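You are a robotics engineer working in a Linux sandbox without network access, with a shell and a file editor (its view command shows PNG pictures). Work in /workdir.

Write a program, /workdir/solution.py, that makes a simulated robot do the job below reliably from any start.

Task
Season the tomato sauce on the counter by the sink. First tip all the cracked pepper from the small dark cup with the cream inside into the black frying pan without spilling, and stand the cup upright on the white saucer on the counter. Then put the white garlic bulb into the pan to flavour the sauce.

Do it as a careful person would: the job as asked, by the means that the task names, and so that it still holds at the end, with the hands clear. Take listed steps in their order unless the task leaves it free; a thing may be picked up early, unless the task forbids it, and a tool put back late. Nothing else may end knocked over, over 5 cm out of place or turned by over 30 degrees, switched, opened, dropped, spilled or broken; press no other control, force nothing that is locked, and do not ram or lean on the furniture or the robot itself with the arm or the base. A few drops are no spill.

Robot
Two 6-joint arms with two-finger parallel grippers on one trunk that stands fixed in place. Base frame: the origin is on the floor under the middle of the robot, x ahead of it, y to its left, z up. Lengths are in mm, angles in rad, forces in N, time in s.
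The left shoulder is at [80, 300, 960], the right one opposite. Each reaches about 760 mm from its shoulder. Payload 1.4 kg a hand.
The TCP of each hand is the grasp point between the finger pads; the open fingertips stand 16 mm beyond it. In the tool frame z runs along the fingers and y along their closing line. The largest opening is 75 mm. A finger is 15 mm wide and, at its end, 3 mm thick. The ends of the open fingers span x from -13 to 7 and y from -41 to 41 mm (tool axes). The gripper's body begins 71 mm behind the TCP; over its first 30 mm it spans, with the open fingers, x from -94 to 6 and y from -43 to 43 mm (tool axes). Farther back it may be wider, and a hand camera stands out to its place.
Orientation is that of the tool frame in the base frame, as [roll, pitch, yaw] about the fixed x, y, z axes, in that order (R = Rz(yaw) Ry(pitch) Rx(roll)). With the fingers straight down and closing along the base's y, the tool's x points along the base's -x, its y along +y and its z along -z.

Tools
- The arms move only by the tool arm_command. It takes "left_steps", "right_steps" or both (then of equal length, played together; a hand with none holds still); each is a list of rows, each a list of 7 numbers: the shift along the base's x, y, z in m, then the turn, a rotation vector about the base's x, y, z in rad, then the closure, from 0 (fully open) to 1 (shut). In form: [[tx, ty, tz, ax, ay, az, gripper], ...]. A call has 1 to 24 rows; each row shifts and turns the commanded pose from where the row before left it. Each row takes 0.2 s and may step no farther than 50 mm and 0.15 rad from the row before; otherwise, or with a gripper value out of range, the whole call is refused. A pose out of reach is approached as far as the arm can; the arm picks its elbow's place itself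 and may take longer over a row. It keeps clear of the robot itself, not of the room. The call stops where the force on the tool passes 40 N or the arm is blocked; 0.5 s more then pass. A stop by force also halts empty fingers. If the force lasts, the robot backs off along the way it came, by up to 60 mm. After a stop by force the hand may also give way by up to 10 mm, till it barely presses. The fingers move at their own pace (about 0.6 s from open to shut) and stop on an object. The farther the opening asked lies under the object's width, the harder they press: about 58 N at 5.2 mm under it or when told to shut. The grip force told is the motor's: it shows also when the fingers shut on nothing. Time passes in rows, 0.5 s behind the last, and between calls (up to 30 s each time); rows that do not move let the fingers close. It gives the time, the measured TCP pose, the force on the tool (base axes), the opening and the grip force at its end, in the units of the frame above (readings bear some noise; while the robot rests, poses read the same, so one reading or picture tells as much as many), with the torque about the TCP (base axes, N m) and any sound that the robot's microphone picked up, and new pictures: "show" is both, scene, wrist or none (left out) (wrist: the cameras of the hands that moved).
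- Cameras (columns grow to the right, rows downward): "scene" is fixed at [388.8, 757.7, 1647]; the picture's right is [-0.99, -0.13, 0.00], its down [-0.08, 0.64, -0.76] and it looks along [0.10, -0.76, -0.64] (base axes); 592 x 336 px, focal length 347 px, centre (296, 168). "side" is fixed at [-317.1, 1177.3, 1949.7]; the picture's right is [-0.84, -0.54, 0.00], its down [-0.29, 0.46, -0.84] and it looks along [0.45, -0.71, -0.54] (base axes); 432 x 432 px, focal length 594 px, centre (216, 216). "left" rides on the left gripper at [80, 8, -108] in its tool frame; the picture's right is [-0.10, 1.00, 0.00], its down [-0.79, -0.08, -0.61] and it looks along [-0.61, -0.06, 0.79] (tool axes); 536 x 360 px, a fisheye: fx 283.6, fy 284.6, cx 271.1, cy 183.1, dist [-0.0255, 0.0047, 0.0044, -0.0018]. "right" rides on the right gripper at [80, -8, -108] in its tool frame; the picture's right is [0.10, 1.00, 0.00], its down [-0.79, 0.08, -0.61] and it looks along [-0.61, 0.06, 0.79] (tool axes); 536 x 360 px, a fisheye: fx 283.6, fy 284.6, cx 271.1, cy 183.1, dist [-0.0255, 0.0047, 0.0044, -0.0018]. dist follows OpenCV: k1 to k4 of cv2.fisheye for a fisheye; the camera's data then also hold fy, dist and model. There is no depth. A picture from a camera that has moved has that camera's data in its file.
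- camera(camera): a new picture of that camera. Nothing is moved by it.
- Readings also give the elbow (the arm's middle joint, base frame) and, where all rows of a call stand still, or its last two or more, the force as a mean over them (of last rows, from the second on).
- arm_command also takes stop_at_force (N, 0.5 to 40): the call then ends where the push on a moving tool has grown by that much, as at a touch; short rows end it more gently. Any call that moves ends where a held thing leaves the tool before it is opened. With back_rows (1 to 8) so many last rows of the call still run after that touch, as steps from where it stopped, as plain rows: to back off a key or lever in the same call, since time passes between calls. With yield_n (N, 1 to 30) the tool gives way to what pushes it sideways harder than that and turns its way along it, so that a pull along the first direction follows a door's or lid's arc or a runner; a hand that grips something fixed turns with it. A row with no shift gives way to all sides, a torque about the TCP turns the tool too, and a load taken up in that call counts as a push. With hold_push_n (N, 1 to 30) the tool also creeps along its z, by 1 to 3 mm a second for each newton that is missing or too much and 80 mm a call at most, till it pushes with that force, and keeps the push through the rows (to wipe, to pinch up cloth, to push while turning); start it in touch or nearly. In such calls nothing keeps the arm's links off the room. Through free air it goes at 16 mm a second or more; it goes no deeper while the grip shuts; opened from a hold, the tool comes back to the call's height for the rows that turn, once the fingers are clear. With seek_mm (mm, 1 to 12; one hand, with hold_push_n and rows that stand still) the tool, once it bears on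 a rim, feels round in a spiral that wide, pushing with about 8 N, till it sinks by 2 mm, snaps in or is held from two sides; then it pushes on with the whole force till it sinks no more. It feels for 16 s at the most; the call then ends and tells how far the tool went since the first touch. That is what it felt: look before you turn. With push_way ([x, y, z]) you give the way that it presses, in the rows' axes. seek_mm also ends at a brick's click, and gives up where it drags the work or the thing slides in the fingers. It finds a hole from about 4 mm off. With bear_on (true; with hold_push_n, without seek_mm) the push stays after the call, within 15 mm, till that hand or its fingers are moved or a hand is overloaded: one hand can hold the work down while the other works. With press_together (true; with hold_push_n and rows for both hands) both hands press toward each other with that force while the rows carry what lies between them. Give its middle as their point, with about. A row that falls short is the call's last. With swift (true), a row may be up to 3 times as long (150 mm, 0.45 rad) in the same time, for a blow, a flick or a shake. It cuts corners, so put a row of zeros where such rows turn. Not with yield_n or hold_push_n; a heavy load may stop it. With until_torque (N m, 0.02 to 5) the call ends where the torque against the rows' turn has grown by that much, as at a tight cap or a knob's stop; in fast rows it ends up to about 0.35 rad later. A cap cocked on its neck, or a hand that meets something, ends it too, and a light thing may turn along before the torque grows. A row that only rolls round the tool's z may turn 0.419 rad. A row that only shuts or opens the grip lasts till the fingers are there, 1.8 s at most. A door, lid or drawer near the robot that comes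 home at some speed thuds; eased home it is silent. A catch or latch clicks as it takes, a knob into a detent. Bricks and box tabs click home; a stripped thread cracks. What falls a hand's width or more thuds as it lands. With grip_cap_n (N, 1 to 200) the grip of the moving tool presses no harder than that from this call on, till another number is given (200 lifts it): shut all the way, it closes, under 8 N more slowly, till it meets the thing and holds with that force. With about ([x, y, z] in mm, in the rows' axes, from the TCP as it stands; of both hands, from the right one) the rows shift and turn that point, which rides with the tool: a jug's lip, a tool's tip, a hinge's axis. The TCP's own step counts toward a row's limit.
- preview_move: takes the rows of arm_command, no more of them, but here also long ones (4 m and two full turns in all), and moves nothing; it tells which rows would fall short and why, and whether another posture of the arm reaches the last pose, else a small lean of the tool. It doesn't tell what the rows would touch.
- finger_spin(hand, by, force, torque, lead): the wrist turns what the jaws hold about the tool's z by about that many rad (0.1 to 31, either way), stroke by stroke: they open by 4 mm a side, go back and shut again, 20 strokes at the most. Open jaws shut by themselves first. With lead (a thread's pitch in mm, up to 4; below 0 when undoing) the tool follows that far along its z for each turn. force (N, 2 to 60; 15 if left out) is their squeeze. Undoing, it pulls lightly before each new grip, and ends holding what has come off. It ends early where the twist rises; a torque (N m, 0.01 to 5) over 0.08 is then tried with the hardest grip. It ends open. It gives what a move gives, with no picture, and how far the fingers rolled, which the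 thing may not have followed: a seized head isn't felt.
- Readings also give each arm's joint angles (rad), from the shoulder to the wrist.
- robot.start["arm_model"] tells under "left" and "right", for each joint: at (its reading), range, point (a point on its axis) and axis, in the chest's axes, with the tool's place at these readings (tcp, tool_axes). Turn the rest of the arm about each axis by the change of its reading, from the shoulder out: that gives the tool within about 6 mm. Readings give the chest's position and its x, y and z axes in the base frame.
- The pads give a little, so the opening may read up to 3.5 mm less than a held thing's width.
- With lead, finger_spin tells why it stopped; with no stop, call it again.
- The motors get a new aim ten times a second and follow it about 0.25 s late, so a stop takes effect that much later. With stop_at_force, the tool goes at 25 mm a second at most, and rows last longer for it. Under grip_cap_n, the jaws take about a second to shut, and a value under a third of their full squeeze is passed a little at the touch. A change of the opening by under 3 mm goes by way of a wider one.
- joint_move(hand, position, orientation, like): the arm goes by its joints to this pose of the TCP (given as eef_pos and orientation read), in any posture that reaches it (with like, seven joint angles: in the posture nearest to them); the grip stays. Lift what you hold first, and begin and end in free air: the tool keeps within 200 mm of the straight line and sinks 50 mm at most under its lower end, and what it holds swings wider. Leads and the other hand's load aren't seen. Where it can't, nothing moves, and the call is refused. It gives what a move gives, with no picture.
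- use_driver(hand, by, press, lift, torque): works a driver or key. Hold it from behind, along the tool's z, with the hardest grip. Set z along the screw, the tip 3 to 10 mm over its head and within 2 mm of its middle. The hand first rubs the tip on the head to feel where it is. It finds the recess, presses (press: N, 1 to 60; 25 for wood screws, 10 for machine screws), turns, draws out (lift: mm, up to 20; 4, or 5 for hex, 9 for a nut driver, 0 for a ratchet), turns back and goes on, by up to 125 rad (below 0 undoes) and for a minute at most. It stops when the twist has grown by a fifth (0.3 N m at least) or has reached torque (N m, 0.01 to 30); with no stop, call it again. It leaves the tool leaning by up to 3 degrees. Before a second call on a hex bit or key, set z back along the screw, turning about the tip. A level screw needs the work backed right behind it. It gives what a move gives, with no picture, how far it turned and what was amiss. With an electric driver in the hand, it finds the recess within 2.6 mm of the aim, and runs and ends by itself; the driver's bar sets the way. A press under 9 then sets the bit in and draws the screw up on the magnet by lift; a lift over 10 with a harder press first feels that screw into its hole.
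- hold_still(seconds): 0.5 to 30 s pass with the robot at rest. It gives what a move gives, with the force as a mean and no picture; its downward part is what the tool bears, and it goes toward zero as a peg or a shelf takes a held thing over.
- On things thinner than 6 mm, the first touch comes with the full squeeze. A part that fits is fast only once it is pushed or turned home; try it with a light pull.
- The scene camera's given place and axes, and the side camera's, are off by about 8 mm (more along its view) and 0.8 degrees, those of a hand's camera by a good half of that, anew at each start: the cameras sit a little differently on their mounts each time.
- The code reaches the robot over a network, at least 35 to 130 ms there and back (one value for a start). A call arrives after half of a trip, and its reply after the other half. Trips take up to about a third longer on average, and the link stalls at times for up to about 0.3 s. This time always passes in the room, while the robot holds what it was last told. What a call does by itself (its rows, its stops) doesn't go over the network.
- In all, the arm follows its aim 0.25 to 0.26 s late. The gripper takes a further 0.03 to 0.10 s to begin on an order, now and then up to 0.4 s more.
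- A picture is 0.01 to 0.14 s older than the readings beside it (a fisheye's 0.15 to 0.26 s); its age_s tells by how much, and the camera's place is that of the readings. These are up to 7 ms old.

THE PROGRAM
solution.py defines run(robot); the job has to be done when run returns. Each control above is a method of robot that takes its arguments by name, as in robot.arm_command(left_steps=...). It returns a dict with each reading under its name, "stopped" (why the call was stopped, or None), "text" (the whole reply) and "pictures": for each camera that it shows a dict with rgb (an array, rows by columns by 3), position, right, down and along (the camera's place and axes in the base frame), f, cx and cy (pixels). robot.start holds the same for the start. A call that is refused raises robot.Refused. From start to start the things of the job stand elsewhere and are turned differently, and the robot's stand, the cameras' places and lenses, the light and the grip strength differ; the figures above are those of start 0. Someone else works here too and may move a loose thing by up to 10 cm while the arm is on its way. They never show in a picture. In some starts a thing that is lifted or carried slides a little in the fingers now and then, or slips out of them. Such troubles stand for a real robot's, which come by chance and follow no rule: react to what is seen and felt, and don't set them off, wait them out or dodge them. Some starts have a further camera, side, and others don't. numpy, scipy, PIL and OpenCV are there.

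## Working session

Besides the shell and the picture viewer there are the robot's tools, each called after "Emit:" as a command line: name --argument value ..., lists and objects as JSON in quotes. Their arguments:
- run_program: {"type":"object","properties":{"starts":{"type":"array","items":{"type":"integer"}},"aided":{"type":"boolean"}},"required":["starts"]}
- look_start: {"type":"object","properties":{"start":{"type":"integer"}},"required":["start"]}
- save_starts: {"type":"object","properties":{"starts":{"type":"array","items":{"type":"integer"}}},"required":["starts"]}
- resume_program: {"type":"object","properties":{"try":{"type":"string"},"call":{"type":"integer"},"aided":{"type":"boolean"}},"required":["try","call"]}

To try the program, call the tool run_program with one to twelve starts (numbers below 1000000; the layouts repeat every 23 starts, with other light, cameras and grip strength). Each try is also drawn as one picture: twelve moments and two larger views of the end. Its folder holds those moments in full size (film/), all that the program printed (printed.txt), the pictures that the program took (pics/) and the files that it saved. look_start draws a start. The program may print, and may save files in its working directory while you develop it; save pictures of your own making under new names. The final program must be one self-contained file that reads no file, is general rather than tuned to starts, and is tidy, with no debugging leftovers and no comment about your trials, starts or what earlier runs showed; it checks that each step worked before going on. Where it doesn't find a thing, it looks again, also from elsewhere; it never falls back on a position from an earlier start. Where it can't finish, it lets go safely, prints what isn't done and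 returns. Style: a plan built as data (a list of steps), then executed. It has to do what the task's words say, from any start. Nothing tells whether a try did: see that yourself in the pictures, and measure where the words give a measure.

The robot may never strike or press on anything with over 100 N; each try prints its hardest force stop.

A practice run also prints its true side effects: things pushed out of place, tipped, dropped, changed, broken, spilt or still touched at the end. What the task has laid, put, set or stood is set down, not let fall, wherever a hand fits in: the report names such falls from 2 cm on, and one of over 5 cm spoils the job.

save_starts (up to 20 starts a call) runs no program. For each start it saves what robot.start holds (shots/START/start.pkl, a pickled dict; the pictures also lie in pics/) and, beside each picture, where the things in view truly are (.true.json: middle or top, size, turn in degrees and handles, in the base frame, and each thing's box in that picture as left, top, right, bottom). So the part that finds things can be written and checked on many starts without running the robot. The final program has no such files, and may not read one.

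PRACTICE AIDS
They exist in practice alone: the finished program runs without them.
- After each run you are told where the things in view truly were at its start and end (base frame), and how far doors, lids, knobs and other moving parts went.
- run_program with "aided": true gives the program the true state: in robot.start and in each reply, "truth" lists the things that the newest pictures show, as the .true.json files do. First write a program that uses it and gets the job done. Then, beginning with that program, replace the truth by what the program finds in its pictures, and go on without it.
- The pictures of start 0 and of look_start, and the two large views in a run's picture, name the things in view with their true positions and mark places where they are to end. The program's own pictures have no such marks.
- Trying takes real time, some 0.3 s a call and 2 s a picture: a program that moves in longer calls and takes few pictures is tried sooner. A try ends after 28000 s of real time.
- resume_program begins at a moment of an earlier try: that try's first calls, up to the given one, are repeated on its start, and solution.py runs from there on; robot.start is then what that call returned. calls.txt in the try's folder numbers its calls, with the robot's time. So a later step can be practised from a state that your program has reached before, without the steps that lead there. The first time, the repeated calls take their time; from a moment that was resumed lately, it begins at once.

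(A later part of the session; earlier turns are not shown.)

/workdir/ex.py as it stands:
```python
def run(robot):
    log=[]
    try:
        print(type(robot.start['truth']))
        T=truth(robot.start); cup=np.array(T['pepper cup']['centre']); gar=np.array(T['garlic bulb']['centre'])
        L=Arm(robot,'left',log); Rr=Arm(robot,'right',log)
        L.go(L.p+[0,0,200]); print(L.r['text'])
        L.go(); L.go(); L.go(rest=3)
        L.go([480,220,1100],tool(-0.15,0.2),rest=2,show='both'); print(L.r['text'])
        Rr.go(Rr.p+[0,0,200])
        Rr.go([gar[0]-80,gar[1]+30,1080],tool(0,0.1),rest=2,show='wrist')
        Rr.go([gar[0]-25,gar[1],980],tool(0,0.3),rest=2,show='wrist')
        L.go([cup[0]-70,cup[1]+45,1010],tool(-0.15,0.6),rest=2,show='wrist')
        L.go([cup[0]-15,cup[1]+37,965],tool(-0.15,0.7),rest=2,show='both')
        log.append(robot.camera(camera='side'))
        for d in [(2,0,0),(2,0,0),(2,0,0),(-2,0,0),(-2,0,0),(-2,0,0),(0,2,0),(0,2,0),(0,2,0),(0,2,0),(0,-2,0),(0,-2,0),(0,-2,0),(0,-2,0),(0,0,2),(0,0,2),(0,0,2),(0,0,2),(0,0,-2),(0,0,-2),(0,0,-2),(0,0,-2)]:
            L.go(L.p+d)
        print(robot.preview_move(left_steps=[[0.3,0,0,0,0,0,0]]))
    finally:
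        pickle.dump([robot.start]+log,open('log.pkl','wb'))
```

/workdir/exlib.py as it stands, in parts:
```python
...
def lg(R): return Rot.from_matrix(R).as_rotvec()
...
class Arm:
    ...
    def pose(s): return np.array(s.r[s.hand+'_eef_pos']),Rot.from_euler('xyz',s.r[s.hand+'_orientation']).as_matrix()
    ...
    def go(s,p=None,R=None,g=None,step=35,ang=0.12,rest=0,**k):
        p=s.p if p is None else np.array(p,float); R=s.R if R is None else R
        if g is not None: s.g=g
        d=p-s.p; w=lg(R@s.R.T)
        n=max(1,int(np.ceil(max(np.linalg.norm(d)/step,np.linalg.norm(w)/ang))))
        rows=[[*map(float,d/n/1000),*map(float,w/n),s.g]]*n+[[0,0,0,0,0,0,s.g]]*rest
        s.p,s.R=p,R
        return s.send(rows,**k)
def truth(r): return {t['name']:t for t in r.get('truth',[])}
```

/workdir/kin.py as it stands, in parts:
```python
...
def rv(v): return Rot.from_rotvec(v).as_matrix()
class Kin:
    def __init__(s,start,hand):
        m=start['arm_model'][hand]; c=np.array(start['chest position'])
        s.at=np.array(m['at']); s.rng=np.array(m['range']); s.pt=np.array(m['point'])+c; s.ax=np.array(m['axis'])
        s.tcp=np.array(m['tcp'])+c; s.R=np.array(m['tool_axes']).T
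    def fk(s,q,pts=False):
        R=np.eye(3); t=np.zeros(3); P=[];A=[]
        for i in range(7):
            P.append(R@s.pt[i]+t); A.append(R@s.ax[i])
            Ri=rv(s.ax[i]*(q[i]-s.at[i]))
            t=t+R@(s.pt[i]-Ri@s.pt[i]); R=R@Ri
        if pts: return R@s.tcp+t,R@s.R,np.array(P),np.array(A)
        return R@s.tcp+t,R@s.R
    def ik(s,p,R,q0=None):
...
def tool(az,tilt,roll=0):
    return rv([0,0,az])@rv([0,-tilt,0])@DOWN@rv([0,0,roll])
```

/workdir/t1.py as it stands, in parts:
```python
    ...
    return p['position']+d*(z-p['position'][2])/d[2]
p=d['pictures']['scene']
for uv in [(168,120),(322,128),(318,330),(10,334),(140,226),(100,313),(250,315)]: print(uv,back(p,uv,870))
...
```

View /workdir/runs/003_start0/film.png

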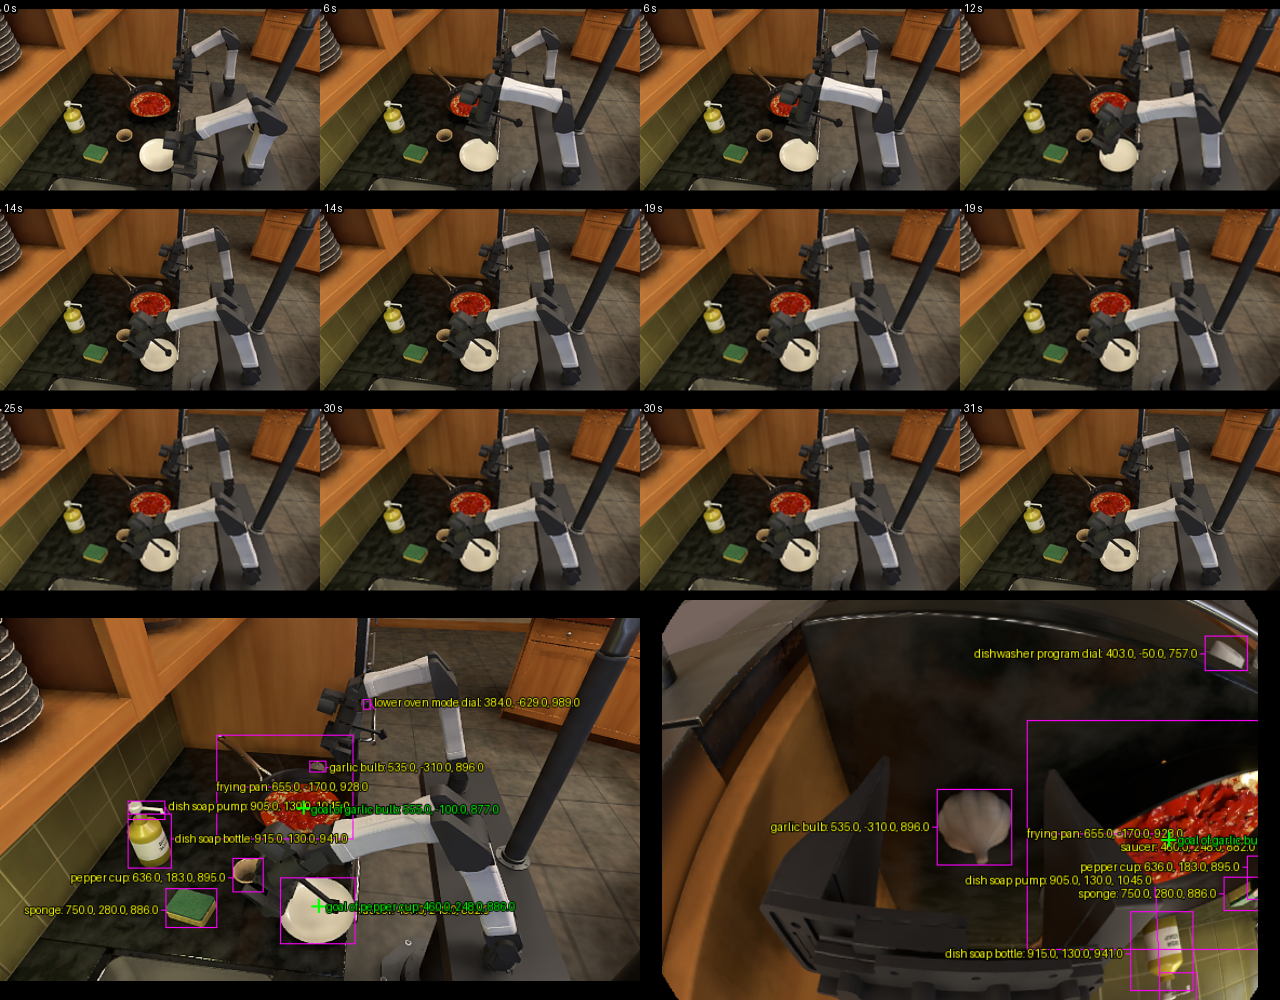

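```bash
cd /workdir; cat > vis.py <<'E'
import numpy as np, cv2, pickle
def project(p,X):
    X=np.atleast_2d(X)-p['position']
    x,y,z=X@p['right'],X@p['down'],X@p['along']
    if 'dist' in p:
        r=np.hypot(x,y)+1e-9; t=np.arctan2(r,z); k=p['dist']
        s=t*(1+k[0]*t**2+k[1]*t**4+k[2]*t**6+k[3]*t**8)/r
        return np.c_[p['cx']+p['f']*x*s,p['cy']+p['fy']*y*s]
    return np.c_[p['cx']+p['f']*x/z,p['cy']+p['f']*y/z]
def circ(c,r,n=48):
    a=np.linspace(0,2*np.pi,n,endpoint=False); return np.array(c)+r*np.c_[np.cos(a),np.sin(a),0*a]
def overlay(p,T,sc=1.5,g=0.7):
    im=cv2.resize(p['rgb'][...,::-1],None,fx=sc,fy=sc,interpolation=cv2.INTER_CUBIC)
    im=(255*(im/255.)**g).astype(np.uint8)
    P=[]
    if 'pepper cup' in T: c=T['pepper cup']['centre']; P.append(circ([c[0],c[1],c[2]+25],38.5))
    if 'saucer' in T: c=T['saucer']['centre']; P.append(circ([c[0],c[1],894],88))
    if 'garlic bulb' in T: c=T['garlic bulb']['centre']; P.append(circ([c[0],c[1],c[2]-6],28,16))
    if 'frying pan' in T: c=T['frying pan']['centre']; P.append(circ([c[0]-100,c[1]+70,885],110))
    for X in P:
        for u in project(p,X):
            if abs(u).max()<2000: cv2.circle(im,tuple(((u+.5)*sc-.5).round().astype(int)),1,(0,255,0),-1)
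    return im
def grid(ims,cols):
    h=max(i.shape[0] for i in ims); w=max(i.shape[1] for i in ims)
    ims=[cv2.copyMakeBorder(i,0,h-i.shape[0],0,w-i.shape[1],0) for i in ims]
    while len(ims)%cols: ims.append(ims[0]*0)
    return np.vstack([np.hstack(ims[i:i+cols]) for i in range(0,len(ims),cols)])
if __name__=='__main__':
    import sys
    log=pickle.load(open(sys.argv[1]+'/log.pkl','rb')); cams=sys.argv[2].split(','); sc=float(sys.argv[3]); cols=int(sys.argv[4])
    lo,hi=eval(sys.argv[5]) if len(sys.argv)>5 else (1,999)
    T={}; ims=[]
    for i,r in enumerate(log):
        T.update({t['name']:t for t in r.get('truth',[])})
        for c,p in r['pictures'].items():
            if c in cams and lo<=i<=hi:
                im=overlay(p,T if len(sys.argv)<7 else {},sc); cv2.putText(im,f'{i} {c}',(5,20),0,0.6,(0,255,255),2); ims.append(im)
    cv2.imwrite('v/a.png',grid(ims,cols))
E
python3 vis.py runs/003_start0 left,right,side 1.2 3
```

```text
(no output)
```

View /workdir/v/a.png

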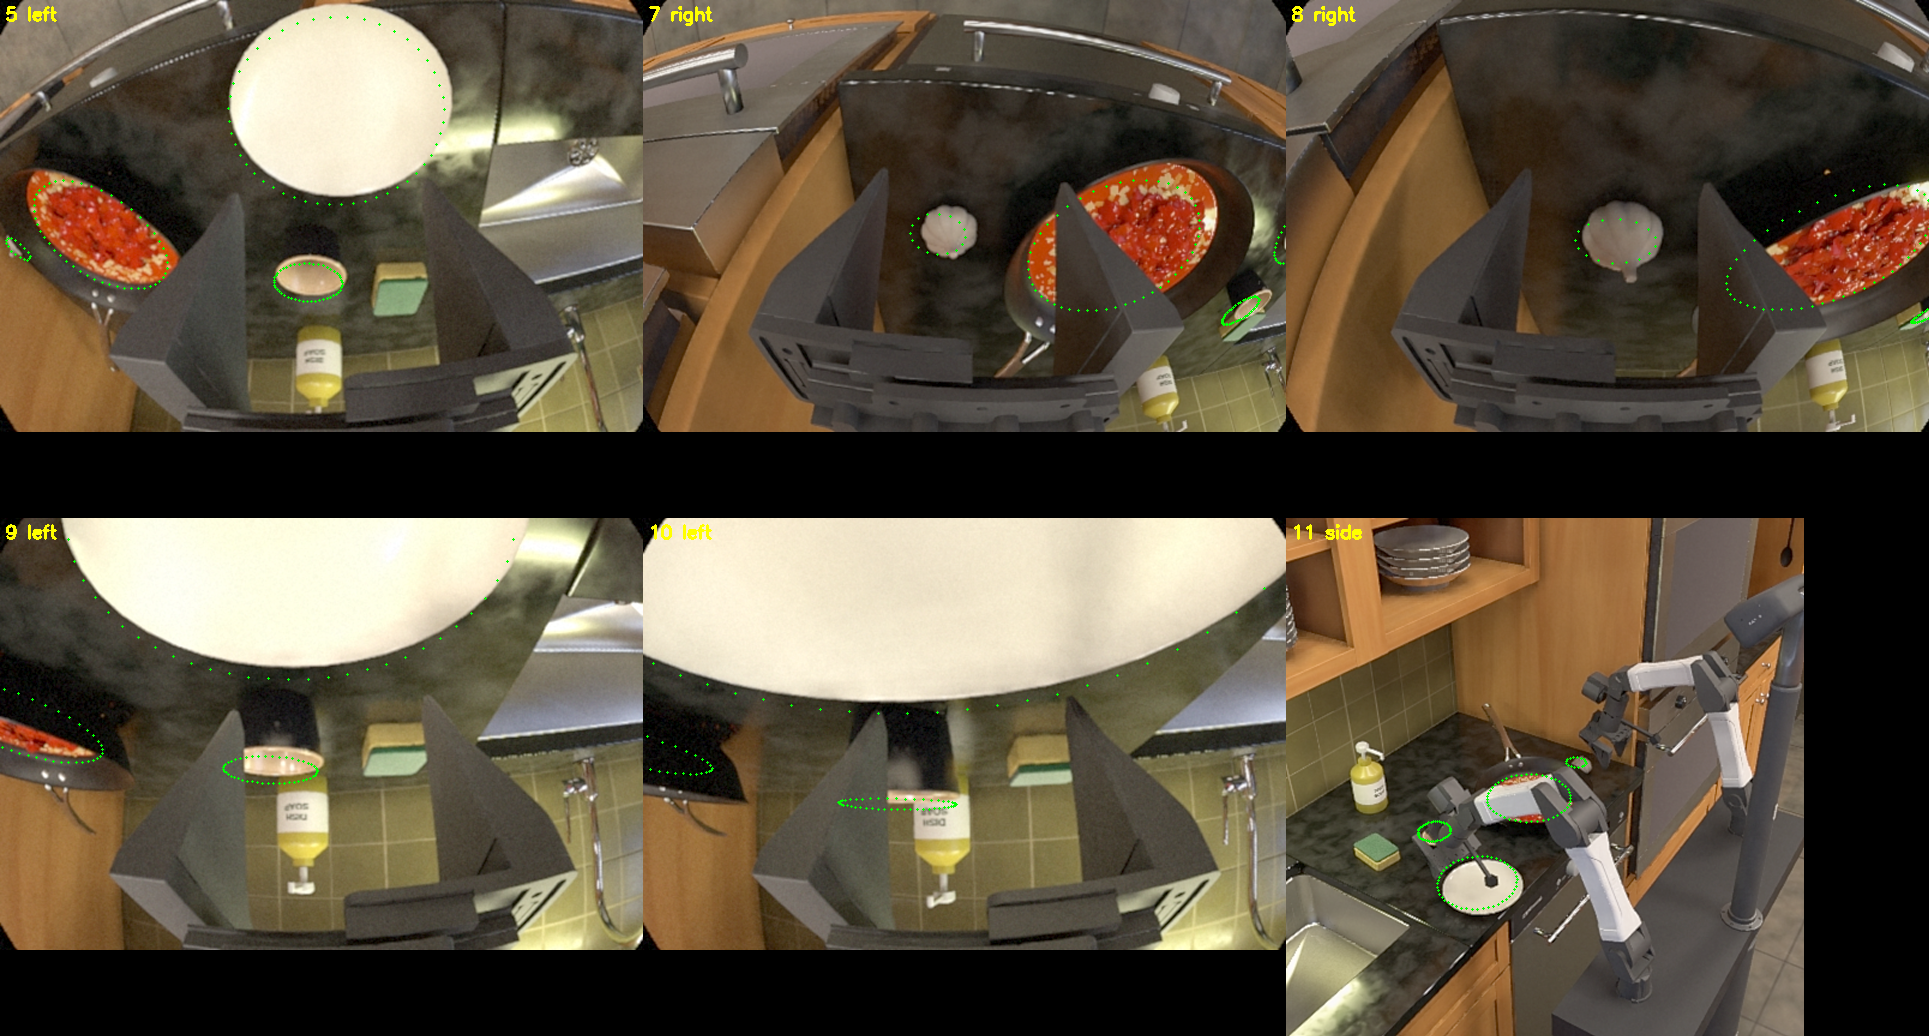

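```bash
cd /workdir; cat > t2.py <<'E'
from vis import *
import json
ims=[]
for s,cam in [(1,'side'),(2,'side'),(4,'side'),(19,'scene'),(2,'scene'),(23,'scene')]:
    d=pickle.load(open(f'shots/{s}/start.pkl','rb')); p=d['pictures'][cam]
    T={t['name']:t for t in json.load(open(f'shots/{s}/pics/000_{cam}.true.json'))['things']}
    c=np.array(T['frying pan']['centre'])+[-100,70,0]
    u=project(p,[c[0],c[1],900])[0]; sc=3; r=100
    im=cv2.getRectSubPix(p['rgb'][...,::-1].copy(),(2*r,2*r),tuple(u)); im=cv2.resize(im,None,fx=sc,fy=sc,interpolation=cv2.INTER_CUBIC); im=(255*(im/255.)**0.5).astype(np.uint8)
    cc=T['pepper cup']['centre']
    for X in [circ([c[0],c[1],885],115),circ([c[0],c[1],925],153),circ([cc[0],cc[1],920],38)]:
        for v in project(p,X): cv2.circle(im,tuple(((v-u+r)*sc).round().astype(int)),1,(0,255,0),-1)
    ims.append(im)
cv2.imwrite('v/a.png',grid(ims,3))
from kin import *
ims=[]
for s,cam,h in [(1,'side','left'),(1,'side','right'),(2,'scene','left')]:
    d=pickle.load(open(f'shots/{s}/start.pkl','rb')); p=d['pictures'][cam]
    K=Kin(d,h); t,R,P,A=K.fk(K.at,True)
    u=project(p,P[6])[0]; sc=3; r=100
    im=cv2.getRectSubPix(p['rgb'][...,::-1].copy(),(2*r,2*r),tuple(u)); im=cv2.resize(im,None,fx=sc,fy=sc,interpolation=cv2.INTER_CUBIC); im=(255*(im/255.)**0.5).astype(np.uint8)
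    B=np.array([[x,y,z] for x in(-94,6) for y in(-43,43) for z in(-71,-101)]+[[0,0,0],[80,8,-108],[0,38,16],[0,-38,16]])@R.T+t
    for X,col in [(P,(0,0,255)),(B,(0,255,0))]:
        for v in project(p,X): cv2.circle(im,tuple(((v-u+r)*sc).round().astype(int)),3,col,-1)
    ims.append(im)
cv2.imwrite('v/b.png',grid(ims,3))
E
python3 t2.py
```

```text
(no output)
```

View /workdir/v/a.png

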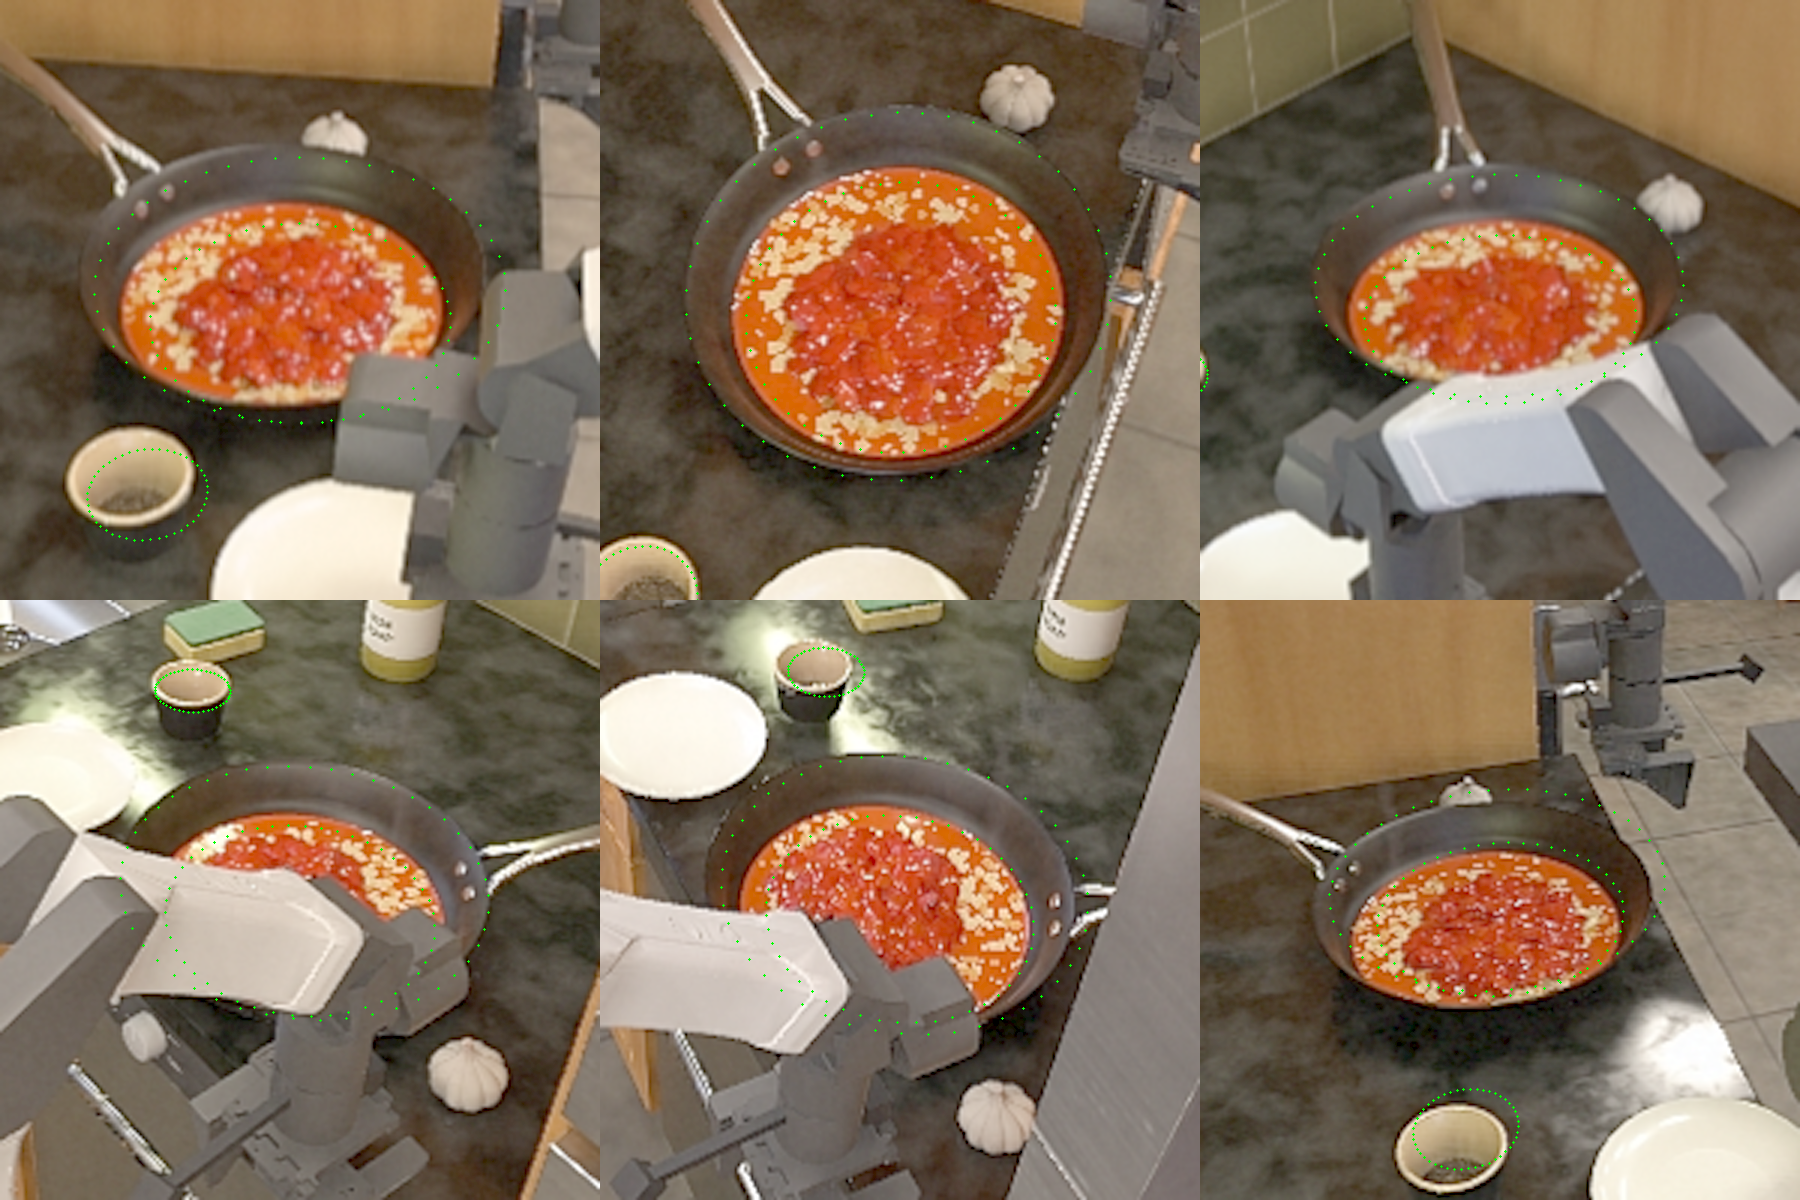

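View /workdir/v/b.png

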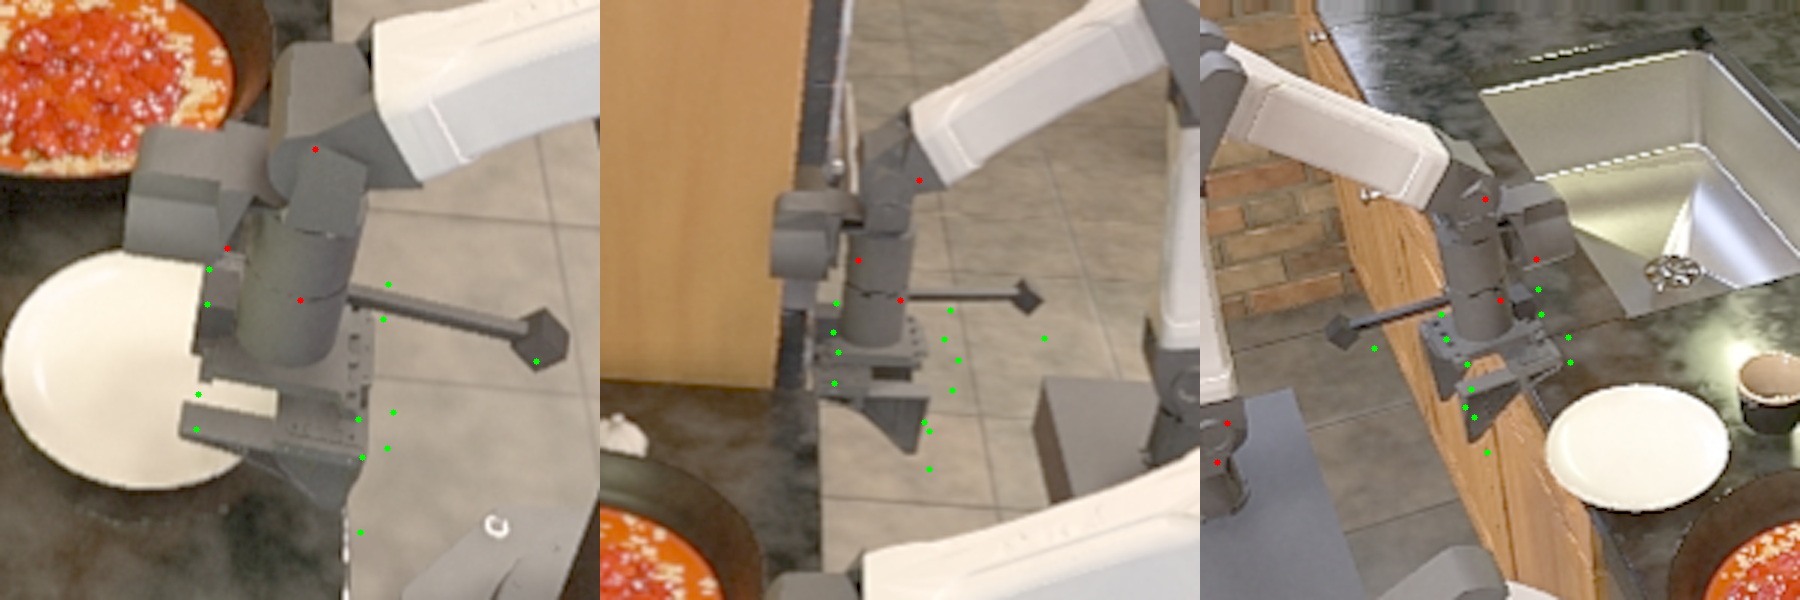

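```bash
cd /workdir; cat > t3.py <<'E'
from kin import *
np.set_printoptions(precision=2,suppress=True,linewidth=150)
log=pickle.load(open('runs/003_start0/log.pkl','rb'))
K=Kin(log[0],'left'); KR=Kin(log[0],'right')
for r in log[:11]:
    p,R=K.fk(r['left_joint angles']); print(p-r['left_eef_pos'])
print(log[11].keys())
def pour(lip,az,th,beta,al):
    # lip: world place of lowest rim point
    l=np.array([np.cos(beta),-np.sin(beta),0]); C=rv([0,0,az])@rv(np.cross([0,0,1],l)*al)
    tcp=np.array([0,34,-10.])-36*l
    return lip+C@tcp, C@tool(0,th)
for th,beta in [(45,90),(45,75),(55,90)]:
  th,beta=np.radians([th,beta]); q=None
  for al in range(0,140,15):
    best=None
    for az in range(-160,60,5):
        p,R=pour(np.array([555,-90,990.]),np.radians(az),th,beta,np.radians(al))
        q,e=K.ik(p,R,[0.7,0.7,0,1.5,0,1.57,-al/60])
        if e>1: continue
        m=np.minimum(q-K.rng[:,0],K.rng[:,1]-q); m[2]=9; m[3]-=.3
        if best is None or m.min()>best[0]: best=(m.min(),az,q,K.fk(q,True)[2][4:,2])
    print(al,best)
for p,R in [((430,-290,1080),tool(0.5,0.5)),((430,-290,1060),tool(0.9,0.6)),((430,-290,1060),tool(0.0,0.3,-1.0))]:
    print(KR.ik(np.array(p),R))
E
python3 t3.py
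```

```text
[-0.09 -0.2  -0.43]
[ 0.18 -0.4  -0.14]
[ 0.18 -0.4  -0.14]
[ 0.18 -0.4  -0.14]
[ 0.08 -0.4  -0.24]
[ 0.17 -0.49 -0.06]
[ 0.17 -0.39 -0.06]
[ 0.17 -0.39 -0.06]
[ 0.17 -0.29 -0.06]
[ 0.3  -0.48 -0.  ]
[-0.15  0.23 -0.18]
dict_keys(['stopped', 'text', 'taken', 'truth', 'pictures'])
0 (np.float64(0.34049416527781223), -10, array([0.63, 0.9 , 0.  , 0.68, 0.84, 1.89, 0.33]), array([1183.67, 1155.11, 1103.7 ]))
15 None
30 None
45 (np.float64(0.4692076298806898), -70, array([ 0.66,  0.85,  0.  ,  0.8 ,  0.44,  1.62, -0.93]), array([1174.62, 1171.81, 1119.93]))
60 (np.float64(0.8545293141141181), -80, array([ 0.68,  0.69,  0.  ,  1.19,  0.05,  1.57, -1.18]), array([1146.16, 1156.96, 1107.51]))
75 (np.float64(0.8115726548879911), -55, array([ 0.83,  0.75,  0.  ,  1.23, -0.18,  2.2 , -1.25]), array([1110.3 , 1132.03, 1087.1 ]))
90 (np.float64(0.48863270761553323), -115, array([ 0.56,  0.64,  0.  ,  1.63, -0.7 ,  0.91, -1.57]), array([1060.06, 1099.55, 1060.06]))
105 (np.float64(0.4111685045226099), -110, array([ 0.59,  0.7 ,  0.  ,  1.78, -1.12,  1.02, -1.64]), array([1005.9 , 1060.33, 1028.24]))
120 (np.float64(0.11391021094139697), -90, array([ 0.73,  0.83,  0.  ,  1.8 , -1.42,  1.45, -1.91]), array([ 954.99, 1018.21,  993.82]))
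135 None
0 (np.float64(0.4490779643579739), -10, array([0.64, 0.84, 0.  , 0.78, 0.79, 1.89, 0.34]), array([1183.8 , 1155.04, 1103.7 ]))
15 None
30 None
45 None
60 (np.float64(0.5272963266637203), -95, array([ 0.68,  0.81,  0.  ,  0.86,  0.44,  1.51, -1.38]), array([1176.34, 1172.32, 1120.3 ]))
75 (np.float64(0.6949596460254139), -75, array([ 0.81,  0.78,  0.  ,  1.05,  0.16,  2.05, -1.36]), array([1143.99, 1150.18, 1101.36]))
90 (np.float64(0.5367713480366079), -60, array([ 0.9 ,  0.93,  0.  ,  0.93,  0.  ,  2.47, -1.52]), array([1102.97, 1119.02, 1074.81]))
105 (np.float64(0.1408502759744923), -160, array([ 0.44,  0.8 ,  0.  ,  1.43, -0.68,  0.3 , -1.92]), array([1040.72, 1081.76, 1042.5 ]))
120 (np.float64(0.2170890507911476), -145, array([ 0.5 ,  0.82,  0.  ,  1.7 , -1.29,  0.63, -1.84]), array([ 975.12, 1036.93, 1006.6 ]))
135 None
0 (np.float64(0.8042964076084065), -15, array([0.63, 0.7 , 0.  , 1.14, 0.38, 1.87, 0.22]), array([1155.77, 1143.03, 1091.15]))
15 (np.float64(0.6442763659465047), -25, array([ 0.65,  0.76,  0.  ,  0.98,  0.45,  1.89, -0.09]), array([1168.61, 1157.47, 1105.83]))
30 (np.float64(0.6277990559493416), -40, array([ 0.66,  0.77,  0.  ,  0.96,  0.38,  1.83, -0.46]), array([1168.18, 1164.07, 1112.63]))
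45 (np.float64(0.770453762742846), -60, array([ 0.65,  0.72,  0.  ,  1.11,  0.17,  1.63, -0.86]), array([1155.42, 1161.47, 1111.04]))
60 (np.float64(0.9622617461968532), -60, array([ 0.72,  0.66,  0.  ,  1.3 , -0.09,  1.77, -1.07]), array([1133.03, 1149.14, 1101.24]))
75 (np.float64(0.8154098243031609), -45, array([ 0.83,  0.73,  0.  ,  1.29, -0.27,  2.21, -1.24]), array([1102.73, 1127.91, 1083.85]))
90 (np.float64(0.4886330671673669), -105, array([ 0.55,  0.64,  0.  ,  1.63, -0.7 ,  0.9 , -1.57]), array([1060.06, 1099.55, 1060.06]))
105 (np.float64(0.4485652432493137), -115, array([ 0.51,  0.75,  0.  ,  1.67, -1.09,  0.68, -1.6 ]), array([1008.73, 1064.59, 1031.49]))
120 (np.float64(0.1712936726255827), -95, array([ 0.63,  0.78,  0.  ,  1.83, -1.36,  1.11, -1.86]), array([ 966.29, 1027.36, 1000.1 ]))
135 None
(array([-0.03,  0.19,  0.  ,  1.24,  1.27,  1.33, -0.47]), np.float64(0.005579535057295862))
(array([-0.1 ,  0.19,  0.  ,  1.33,  1.27,  1.07, -0.91]), np.float64(0.0014000729562639678))
(array([ 0.14,  0.25,  0.  ,  1.23,  1.36,  1.61, -0.87]), np.float64(0.01320121572498219))
```

```bash
cd /workdir; cat > pourplan.py <<'E'
HULL=np.array([[x,y,z] for x in(-94,6) for y in(-45,45) for z in(-50,-101)]+[[0,0,16]])
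def plan_pour(K,pan,centre,axis,amax,rim=930.,verbose=False,seed=None):
    """centre, axis: rim centre and cup axis in the tool frame"""
    lo=K.rng[:,0]+0.12; hi=K.rng[:,1]-0.12; lo[3]=0.5; idx=[0,1,3,4,5,6]
    away=np.array([0,-1.,0])
    def state(x):
        q=np.insert(x,2,0); p,R,P,A=K.fk(q,True)
        a=R@axis; c=p+R@centre
        d=np.array([0,0,-1.])+a[2]*a+0.02*R@away; d/=np.linalg.norm(d)
        return p,R,P,a,c,d
    def res(x,al,prev,w):
        p,R,P,a,c,d=state(x)
        lip=c+38*d; heel=c-51*a+31*d
        low=np.r_[(p+HULL@R.T)[:,2],P[4:,2]-38,(p+R@[88,8,-118])[2]-20,lip[2],heel[2]]
        e=R.T@d
        return np.r_[600*(np.arccos(a[2])-al),(lip[:2]-pan)*(0.1+0.5*min(1,al/1.0)**2),0.25*(lip[2]-rim-30),3*np.minimum(low-rim-25,0),25*(e-away),w*(x-prev)]
    az=np.arctan2(300-pan[1],pan[0]-60)
    x=np.array([az-0.1,0.8,1.7,-1.2,0.9,-1.8] if seed is None else seed); out=[]; w=3
    for al in np.linspace(amax,0.1,14):
        x=least_squares(res,x,bounds=(lo[idx],hi[idx]),args=(al,x.copy(),w),max_nfev=40).x; w=40
        p,R,P,a,c,d=state(x)
        if verbose: print(round(np.degrees(al)),round(np.degrees(np.arccos(a[2]))),x,(c+38*d-[*pan,0]).round(),round(np.degrees(np.arccos(R.T@d@away))))
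        out.append((p,R))
    return out[::-1]
E
cat > t4.py <<'E'
from kin import *
import time
exec(open('pourplan.py').read())
np.set_printoptions(precision=2,suppress=True,linewidth=150)
K=Kin(pickle.load(open('shots/0/start.pkl','rb')),'left')
for pan,th,am,seed in [((555,-100),45,125,None),((612,-150),45,125,None),((454,-100),45,125,None),((555,-100),45,125,[1.0,1,0.7,0.3,2.8,-1.9])]:
    th=np.radians(th); a=np.array([-np.sin(th),0,-np.cos(th)]); t=time.time()
    plan_pour(K,np.array(pan,float),10*a+[0,-34,0],a,np.radians(am),verbose=True,seed=seed); print(time.time()-t)
E
python3 t4.py
```

```text
125 125 [ 0.53  0.77  1.71 -1.26  0.71 -1.94] [   0.   -0. 1018.] 17
116 116 [ 0.54  0.76  1.73 -1.14  0.73 -1.89] [ -1.   1. 986.] 14
107 107 [ 0.54  0.76  1.71 -1.05  0.76 -1.77] [ -1.   1. 965.] 8
97 98 [ 0.55  0.75  1.67 -0.94  0.8  -1.64] [ -2.   1. 955.] 3
88 88 [ 0.55  0.74  1.62 -0.81  0.84 -1.5 ] [ -2.   2. 955.] 3
79 79 [ 0.55  0.73  1.55 -0.66  0.89 -1.36] [ -3.   2. 958.] 8
70 70 [ 0.56  0.72  1.46 -0.5   0.94 -1.22] [ -3.   3. 966.] 13
61 61 [ 0.56  0.72  1.36 -0.33  1.02 -1.08] [ -4.   3. 973.] 18
52 52 [ 0.57  0.73  1.25 -0.16  1.09 -0.95] [ -7.   6. 981.] 22
42 43 [ 0.57  0.74  1.15  0.02  1.18 -0.83] [-13.  11. 987.] 25
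33 33 [ 0.57  0.74  1.07  0.22  1.26 -0.72] [-25.  20. 993.] 26
24 24 [ 0.57  0.72  1.01  0.42  1.32 -0.62] [-42.  34. 998.] 22
15 15 [ 0.55  0.69  0.98  0.61  1.36 -0.51] [ -62.   47. 1002.] 12
6 6 [ 0.53  0.69  0.96  0.72  1.33 -0.38] [ -71.   50. 1005.] 1
0.2846410274505615
125 125 [ 0.56  1.03  1.2  -1.01  0.73 -1.94] [  -0.    0. 1018.] 17
116 116 [ 0.56  1.02  1.22 -0.89  0.75 -1.9 ] [ -1.   1. 986.] 14
107 107 [ 0.57  1.02  1.21 -0.8   0.79 -1.78] [ -2.   1. 965.] 8
97 98 [ 0.57  1.02  1.17 -0.69  0.84 -1.65] [ -3.   2. 955.] 3
88 88 [ 0.58  1.01  1.11 -0.56  0.9  -1.51] [ -4.   3. 955.] 3
79 79 [ 0.59  1.01  1.03 -0.42  0.97 -1.36] [ -5.   4. 958.] 8
70 70 [ 0.6   1.01  0.93 -0.28  1.06 -1.2 ] [ -7.   6. 966.] 14
61 61 [ 0.6   1.03  0.81 -0.14  1.17 -1.03] [ -9.   7. 973.] 20
52 52 [ 0.61  1.05  0.71  0.01  1.27 -0.86] [-14.  11. 981.] 26
42 43 [ 0.61  1.04  0.64  0.17  1.36 -0.71] [-24.  19. 987.] 30
33 33 [ 0.61  1.01  0.6   0.35  1.43 -0.59] [-40.  33. 993.] 31
24 24 [ 0.61  0.97  0.58  0.56  1.48 -0.49] [-63.  51. 998.] 26
15 15 [ 0.59  0.92  0.59  0.75  1.5  -0.39] [ -86.   67. 1002.] 15
6 6 [ 0.56  0.91  0.59  0.86  1.46 -0.25] [ -95.   71. 1005.] 1
0.31182003021240234
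125 125 [ 0.57  0.62  1.99 -1.42  0.49 -1.94] [   4.   -4. 1014.] 23
116 116 [ 0.57  0.6   2.03 -1.31  0.51 -1.88] [ -0.   0. 985.] 17
107 107 [ 0.58  0.6   2.02 -1.22  0.54 -1.75] [ -1.   1. 965.] 10
97 98 [ 0.59  0.59  1.99 -1.1   0.57 -1.62] [ -1.   1. 955.] 3
88 88 [ 0.59  0.56  1.94 -0.97  0.61 -1.48] [ -1.   2. 955.] 3
79 79 [ 0.6   0.54  1.88 -0.82  0.66 -1.34] [ -2.   2. 958.] 9
70 70 [ 0.61  0.52  1.8  -0.66  0.72 -1.21] [ -2.   2. 966.] 15
61 61 [ 0.61  0.51  1.72 -0.48  0.79 -1.09] [ -2.   3. 973.] 20
52 52 [ 0.63  0.5   1.63 -0.29  0.88 -0.99] [ -4.   4. 981.] 24
42 43 [ 0.64  0.5   1.53 -0.09  0.99 -0.89] [ -7.   8. 987.] 27
33 33 [ 0.65  0.5   1.44  0.12  1.09 -0.81] [-15.  16. 993.] 26
24 24 [ 0.65  0.49  1.37  0.33  1.19 -0.72] [-28.  28. 998.] 21
15 15 [ 0.64  0.48  1.32  0.52  1.24 -0.62] [ -43.   41. 1002.] 12
6 6 [ 0.61  0.48  1.29  0.64  1.23 -0.5 ] [ -53.   44. 1005.] 2
0.23830366134643555
125 124 [ 1.01  1.2   0.5   0.62  2.99 -1.94] [ -54.   43. 1001.] 57
116 115 [ 0.99  1.22  0.5   0.37  2.83 -1.94] [-28.  23. 986.] 44
107 107 [ 0.96  1.25  0.5   0.17  2.7  -1.85] [ -4.   3. 969.] 30
97 98 [ 0.94  1.25  0.5   0.06  2.71 -1.65] [  1.  -1. 967.] 15
88 88 [ 0.93  1.25  0.5  -0.01  2.75 -1.44] [  2.  -2. 967.] 3
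79 79 [ 0.92  1.25  0.5  -0.06  2.82 -1.23] [  3.  -2. 967.] 8
70 70 [ 0.91  1.25  0.51 -0.12  2.9  -1.02] [  3.  -3. 967.] 19
61 61 [ 0.9   1.24  0.51 -0.17  2.99 -0.81] [  4.  -3. 976.] 33
52 52 [ 0.89  1.17  0.55 -0.14  2.99 -0.51] [   7.   -6. 1006.] 50
42 43 [ 0.83  1.01  0.73  0.22  2.61 -0.19] [ 12. -11. 987.] 42
33 33 [ 0.78  0.9   0.77  0.46  2.35 -0.1 ] [ -3.  -0. 993.] 32
24 24 [ 0.73  0.84  0.78  0.64  2.15 -0.04] [-19.  11. 998.] 22
15 15 [0.68 0.8  0.78 0.77 1.99 0.05] [ -32.   18. 1002.] 11
6 6 [0.65 0.8  0.78 0.82 1.86 0.16] [ -30.   14. 1005.] 2
0.276355504989624
```

```bash
cd /workdir; cat > ex.py <<'E'
def run(robot):
    log=[]
    try:
        T=truth(robot.start); cup=np.array(T['pepper cup']['centre']); gar=np.array(T['garlic bulb']['centre'])
        pan=np.array(T['frying pan']['centre'][:2])+[-100,70]; sau=np.array(T['saucer']['centre'])
        L=Arm(robot,'left',log); Rr=Arm(robot,'right',log); K=Kin(robot.start,'left')
        def cam(c): log.append(robot.camera(camera=c))
        def settle(A,p,R,n=2):
            for i in range(n):
                pp,RR=A.pose(); A.go(A.p+0.8*(p-pp),rv(0.8*lg(R@RR.T))@A.R)
            pp,RR=A.pose(); print('   settled',pp-p,np.degrees(lg(RR@R.T)))
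        def pc(): 
            t=truth(log[-1]).get('pepper cup'); print('   cup',t)
        L.go(L.p+[0,0,100]); Rr.go(Rr.p+[0,0,100])
        L.go([400,260,975],tool(-0.1,0.0),rest=1,show='wrist')
        L.go(g=0.5,rest=3,show='wrist'); L.go(g=1,rest=3,show='wrist'); L.go(g=0.4)
        Rr.go([380,-280,1040],tool(0.8,0.7),rest=1,show='wrist')
        az=-0.15; R=tool(az,np.radians(45)); side=rv([0,0,az])@[0,1,0]
        g=np.array([cup[0],cup[1],912])+33*side
        L.go([480,240,1020],R)
        L.go(g+[0,0,60],R,rest=1,show='wrist'); settle(L,g+[0,0,60],R)
        L.go(L.p+[0,0,-60],step=15); settle(L,g,R,1); cam('left'); pc()
        L.go(g=1,rest=4,show='wrist'); pc()
        L.go(L.p+[0,0,70],step=15,show='both'); pc()
        a=R.T@[0,0,1]
        path=plan_pour(K,pan,10*a+[0,-34,0],a,np.radians(125),verbose=True)
        for i,(p,Q) in enumerate(path):
            L.go(p,Q,step=25,ang=0.08,rest=2); pc()
            if i>=4: cam('right')
        print(L.r['text']); cam('left'); cam('scene'); cam('side')
        for p,Q in path[::-1][1:]: L.go(p,Q)
        g=np.array([sau[0],sau[1],920])+33*side
        L.go(g+[0,0,70],R,show='both'); pc()
        for i in range(8):
            L.go(L.p+[0,0,-45 if i==0 else -5],step=10,rest=2); pc()
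        L.go(g=0.5,rest=3,show='wrist'); pc()
        L.go(L.p+[0,0,80],show='both'); pc()
        L.go([sau[0]+40,sau[1],1030],tool(0,0.35),show='wrist')
        Rr.go([480,-200,1060],tool(0.6,0.5),rest=1,show='wrist')
    finally:
        pickle.dump([robot.start]+log,open('log.pkl','wb'))
E
cat exlib.py kin.py pourplan.py ex.py > solution.py
```

```text
(no output)
```

Emit:
run_program --starts '[0]' --aided true

```text
start 0: the program ran to its end; ended at 75 s after 69 calls; force stops 0; side effects: saucer was pushed out of place; picture: runs/004_start0/film.png
truly, at the start (base frame, mm): pepper cup middle [636.0, 183.0, 895.0], turned 168.0 degrees; frying pan middle [655.0, -170.0, 928.0], turned -35.0 degrees; saucer middle [460.0, 248.0, 882.0], turned -94.0 degrees; garlic bulb middle [535.0, -310.0, 896.0], turned -90.0 degrees; dishwasher start button middle [412.0, -330.0, 751.0], slid to -0.0 (shut 0.0, open 2.0); dishwasher program dial middle [403.0, -50.0, 757.0], turned to 0.0 degrees (shut 0.0, open 240.0); dishwasher power button middle [412.0, 10.0, 751.0], slid to -0.0 (shut 0.0, open 2.0); lower oven mode dial middle [384.0, -629.0, 989.0], turned to 0.0 degrees (shut 0.0, open 270.0); sponge middle [750.0, 280.0, 886.0]
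truly, at the end (base frame, mm): pepper cup middle [634.0, 179.0, 895.0], turned 169.0 degrees; frying pan middle [655.0, -170.0, 928.0], turned -35.0 degrees; saucer middle [439.0, 260.0, 882.0], turned -47.0 degrees; garlic bulb middle [535.0, -310.0, 896.0], turned -90.0 degrees; sponge middle [750.0, 280.0, 886.0]; dish soap pump middle [905.0, 130.0, 1045.0], slid to -0.0 (shut 0.0, open 13.0); dish soap bottle middle [915.0, 130.0, 941.0], turned -90.0 degrees; lower oven mode dial middle [384.0, -629.0, 989.0], turned to 0.0 degrees (shut 0.0, open 270.0)
truly, parts that move: dishwasher start button slides from 0 (shut) to 2 (open) mm: -0 at the start, -0 to -0 on the way, -0 at the end; dishwasher program dial turns from 0 (shut) to 240 (open) degrees: 0 at the start, 0 to 0 on the way, 0 at the end; dishwasher power button slides from 0 (shut) to 2 (open) mm: -0 at the start, -0 to -0 on the way, -0 at the end; lower oven mode dial turns from 0 (shut) to 270 (open) degrees: 0 at the start, 0 to 0 on the way, 0 at the end; dish soap pump slides from 0 (shut) to 13 (open) mm: -0 at the start, -0 to -0 on the way, -0 at the end
, 179.0, 895.0], 'size': [78.0, 76.0, 51.0], 'yaw': 169.0, 'tilt': 0, 'foot_top_z': [870.0, 921.0]}
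60 left t 62.9 cmd [464.93 280.63 935.  ] err [ 80.57  81.77 -54.1 ] [-23.1    6.84  27.41] F [1.2, 0.1, 1.6] gap 0.0 None
   cup {'name': 'pepper cup', 'centre': [634.0, 179.0, 895.0], 'size': [78.0, 76.0, 51.0], 'yaw': 169.0, 'tilt': 0, 'foot_top_z': [870.0, 921.0]}
61 left t 64.1 cmd [464.93 280.63 930.  ] err [ 81.17  81.87 -52.1 ] [-23.14   6.7   27.38] F [0.0, 0.9, 4.1] gap 0.0 None
   cup {'name': 'pepper cup', 'centre': [634.0, 179.0, 895.0], 'size': [78.0, 76.0, 51.0], 'yaw': 169.0, 'tilt': 0, 'foot_top_z': [870.0, 921.0]}
62 left t 65.3 cmd [464.93 280.63 925.  ] err [ 81.27  81.57 -47.3 ] [-23.35   6.64  27.19] F [-0.3, 0.3, 6.8] gap 0.0 None
   cup {'name': 'pepper cup', 'centre': [634.0, 179.0, 895.0], 'size': [78.0, 76.0, 51.0], 'yaw': 169.0, 'tilt': 0, 'foot_top_z': [870.0, 921.0]}
63 left t 66.4 cmd [464.93 280.63 920.  ] err [ 81.17  80.97 -43.  ] [-23.73   6.31  27.  ] F [-1.2, 0.3, 7.9] gap 0.0 None
   cup {'name': 'pepper cup', 'centre': [634.0, 179.0, 895.0], 'size': [78.0, 76.0, 51.0], 'yaw': 169.0, 'tilt': 0, 'foot_top_z': [870.0, 921.0]}
64 left t 67.6 cmd [464.93 280.63 915.  ] err [ 81.37  80.57 -38.4 ] [-24.2    6.15  26.75] F [-3.2, 0.4, 9.9] gap 0.0 None
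   cup {'name': 'pepper cup', 'centre': [634.0, 179.0, 895.0], 'size': [78.0, 76.0, 51.0], 'yaw': 169.0, 'tilt': 0, 'foot_top_z': [870.0, 921.0]}
65 left t 68.8 cmd [464.93 280.63 910.  ] err [ 81.47  80.77 -33.6 ] [-24.6    5.99  26.63] F [-4.9, 1.7, 11.5] gap 0.0 None
   cup {'name': 'pepper cup', 'centre': [634.0, 179.0, 895.0], 'size': [78.0, 76.0, 51.0], 'yaw': 169.0, 'tilt': 0, 'foot_top_z': [870.0, 921.0]}
66 left t 70.3 cmd [464.93 280.63 910.  ] err [ 85.87  68.07 -25.6 ] [-26.98   5.08  24.87] F [-5.2, -1.8, 12.1] gap 37.5 None
   cup {'name': 'pepper cup', 'centre': [634.0, 179.0, 895.0], 'size': [78.0, 76.0, 51.0], 'yaw': 169.0, 'tilt': 0, 'foot_top_z': [870.0, 921.0]}
67 left t 71.5 cmd [464.93 280.63 990.  ] err [ 78.17  77.67 -66.9 ] [-23.67   7.87  27.79] F [0.1, -1.0, -2.3] gap 37.9 None
   cup {'name': 'pepper cup', 'centre': [634.0, 179.0, 895.0], 'size': [78.0, 76.0, 51.0], 'yaw': 169.0, 'tilt': 0, 'foot_top_z': [870.0, 921.0]}
68 left t 73.0 cmd [ 500.  248. 1030.] err [ 70.4  86.9 -72.4] [-10.72   2.65  34.16] F [-3.7, 1.2, -1.6] gap 37.9 None
69 right t 74.7 cmd [ 480. -200. 1060.] err [-1.1 -1.5 -0.2] [-0.1   0.    0.28] F [-7.3, -2.0, -5.5] gap 75.0 None
```

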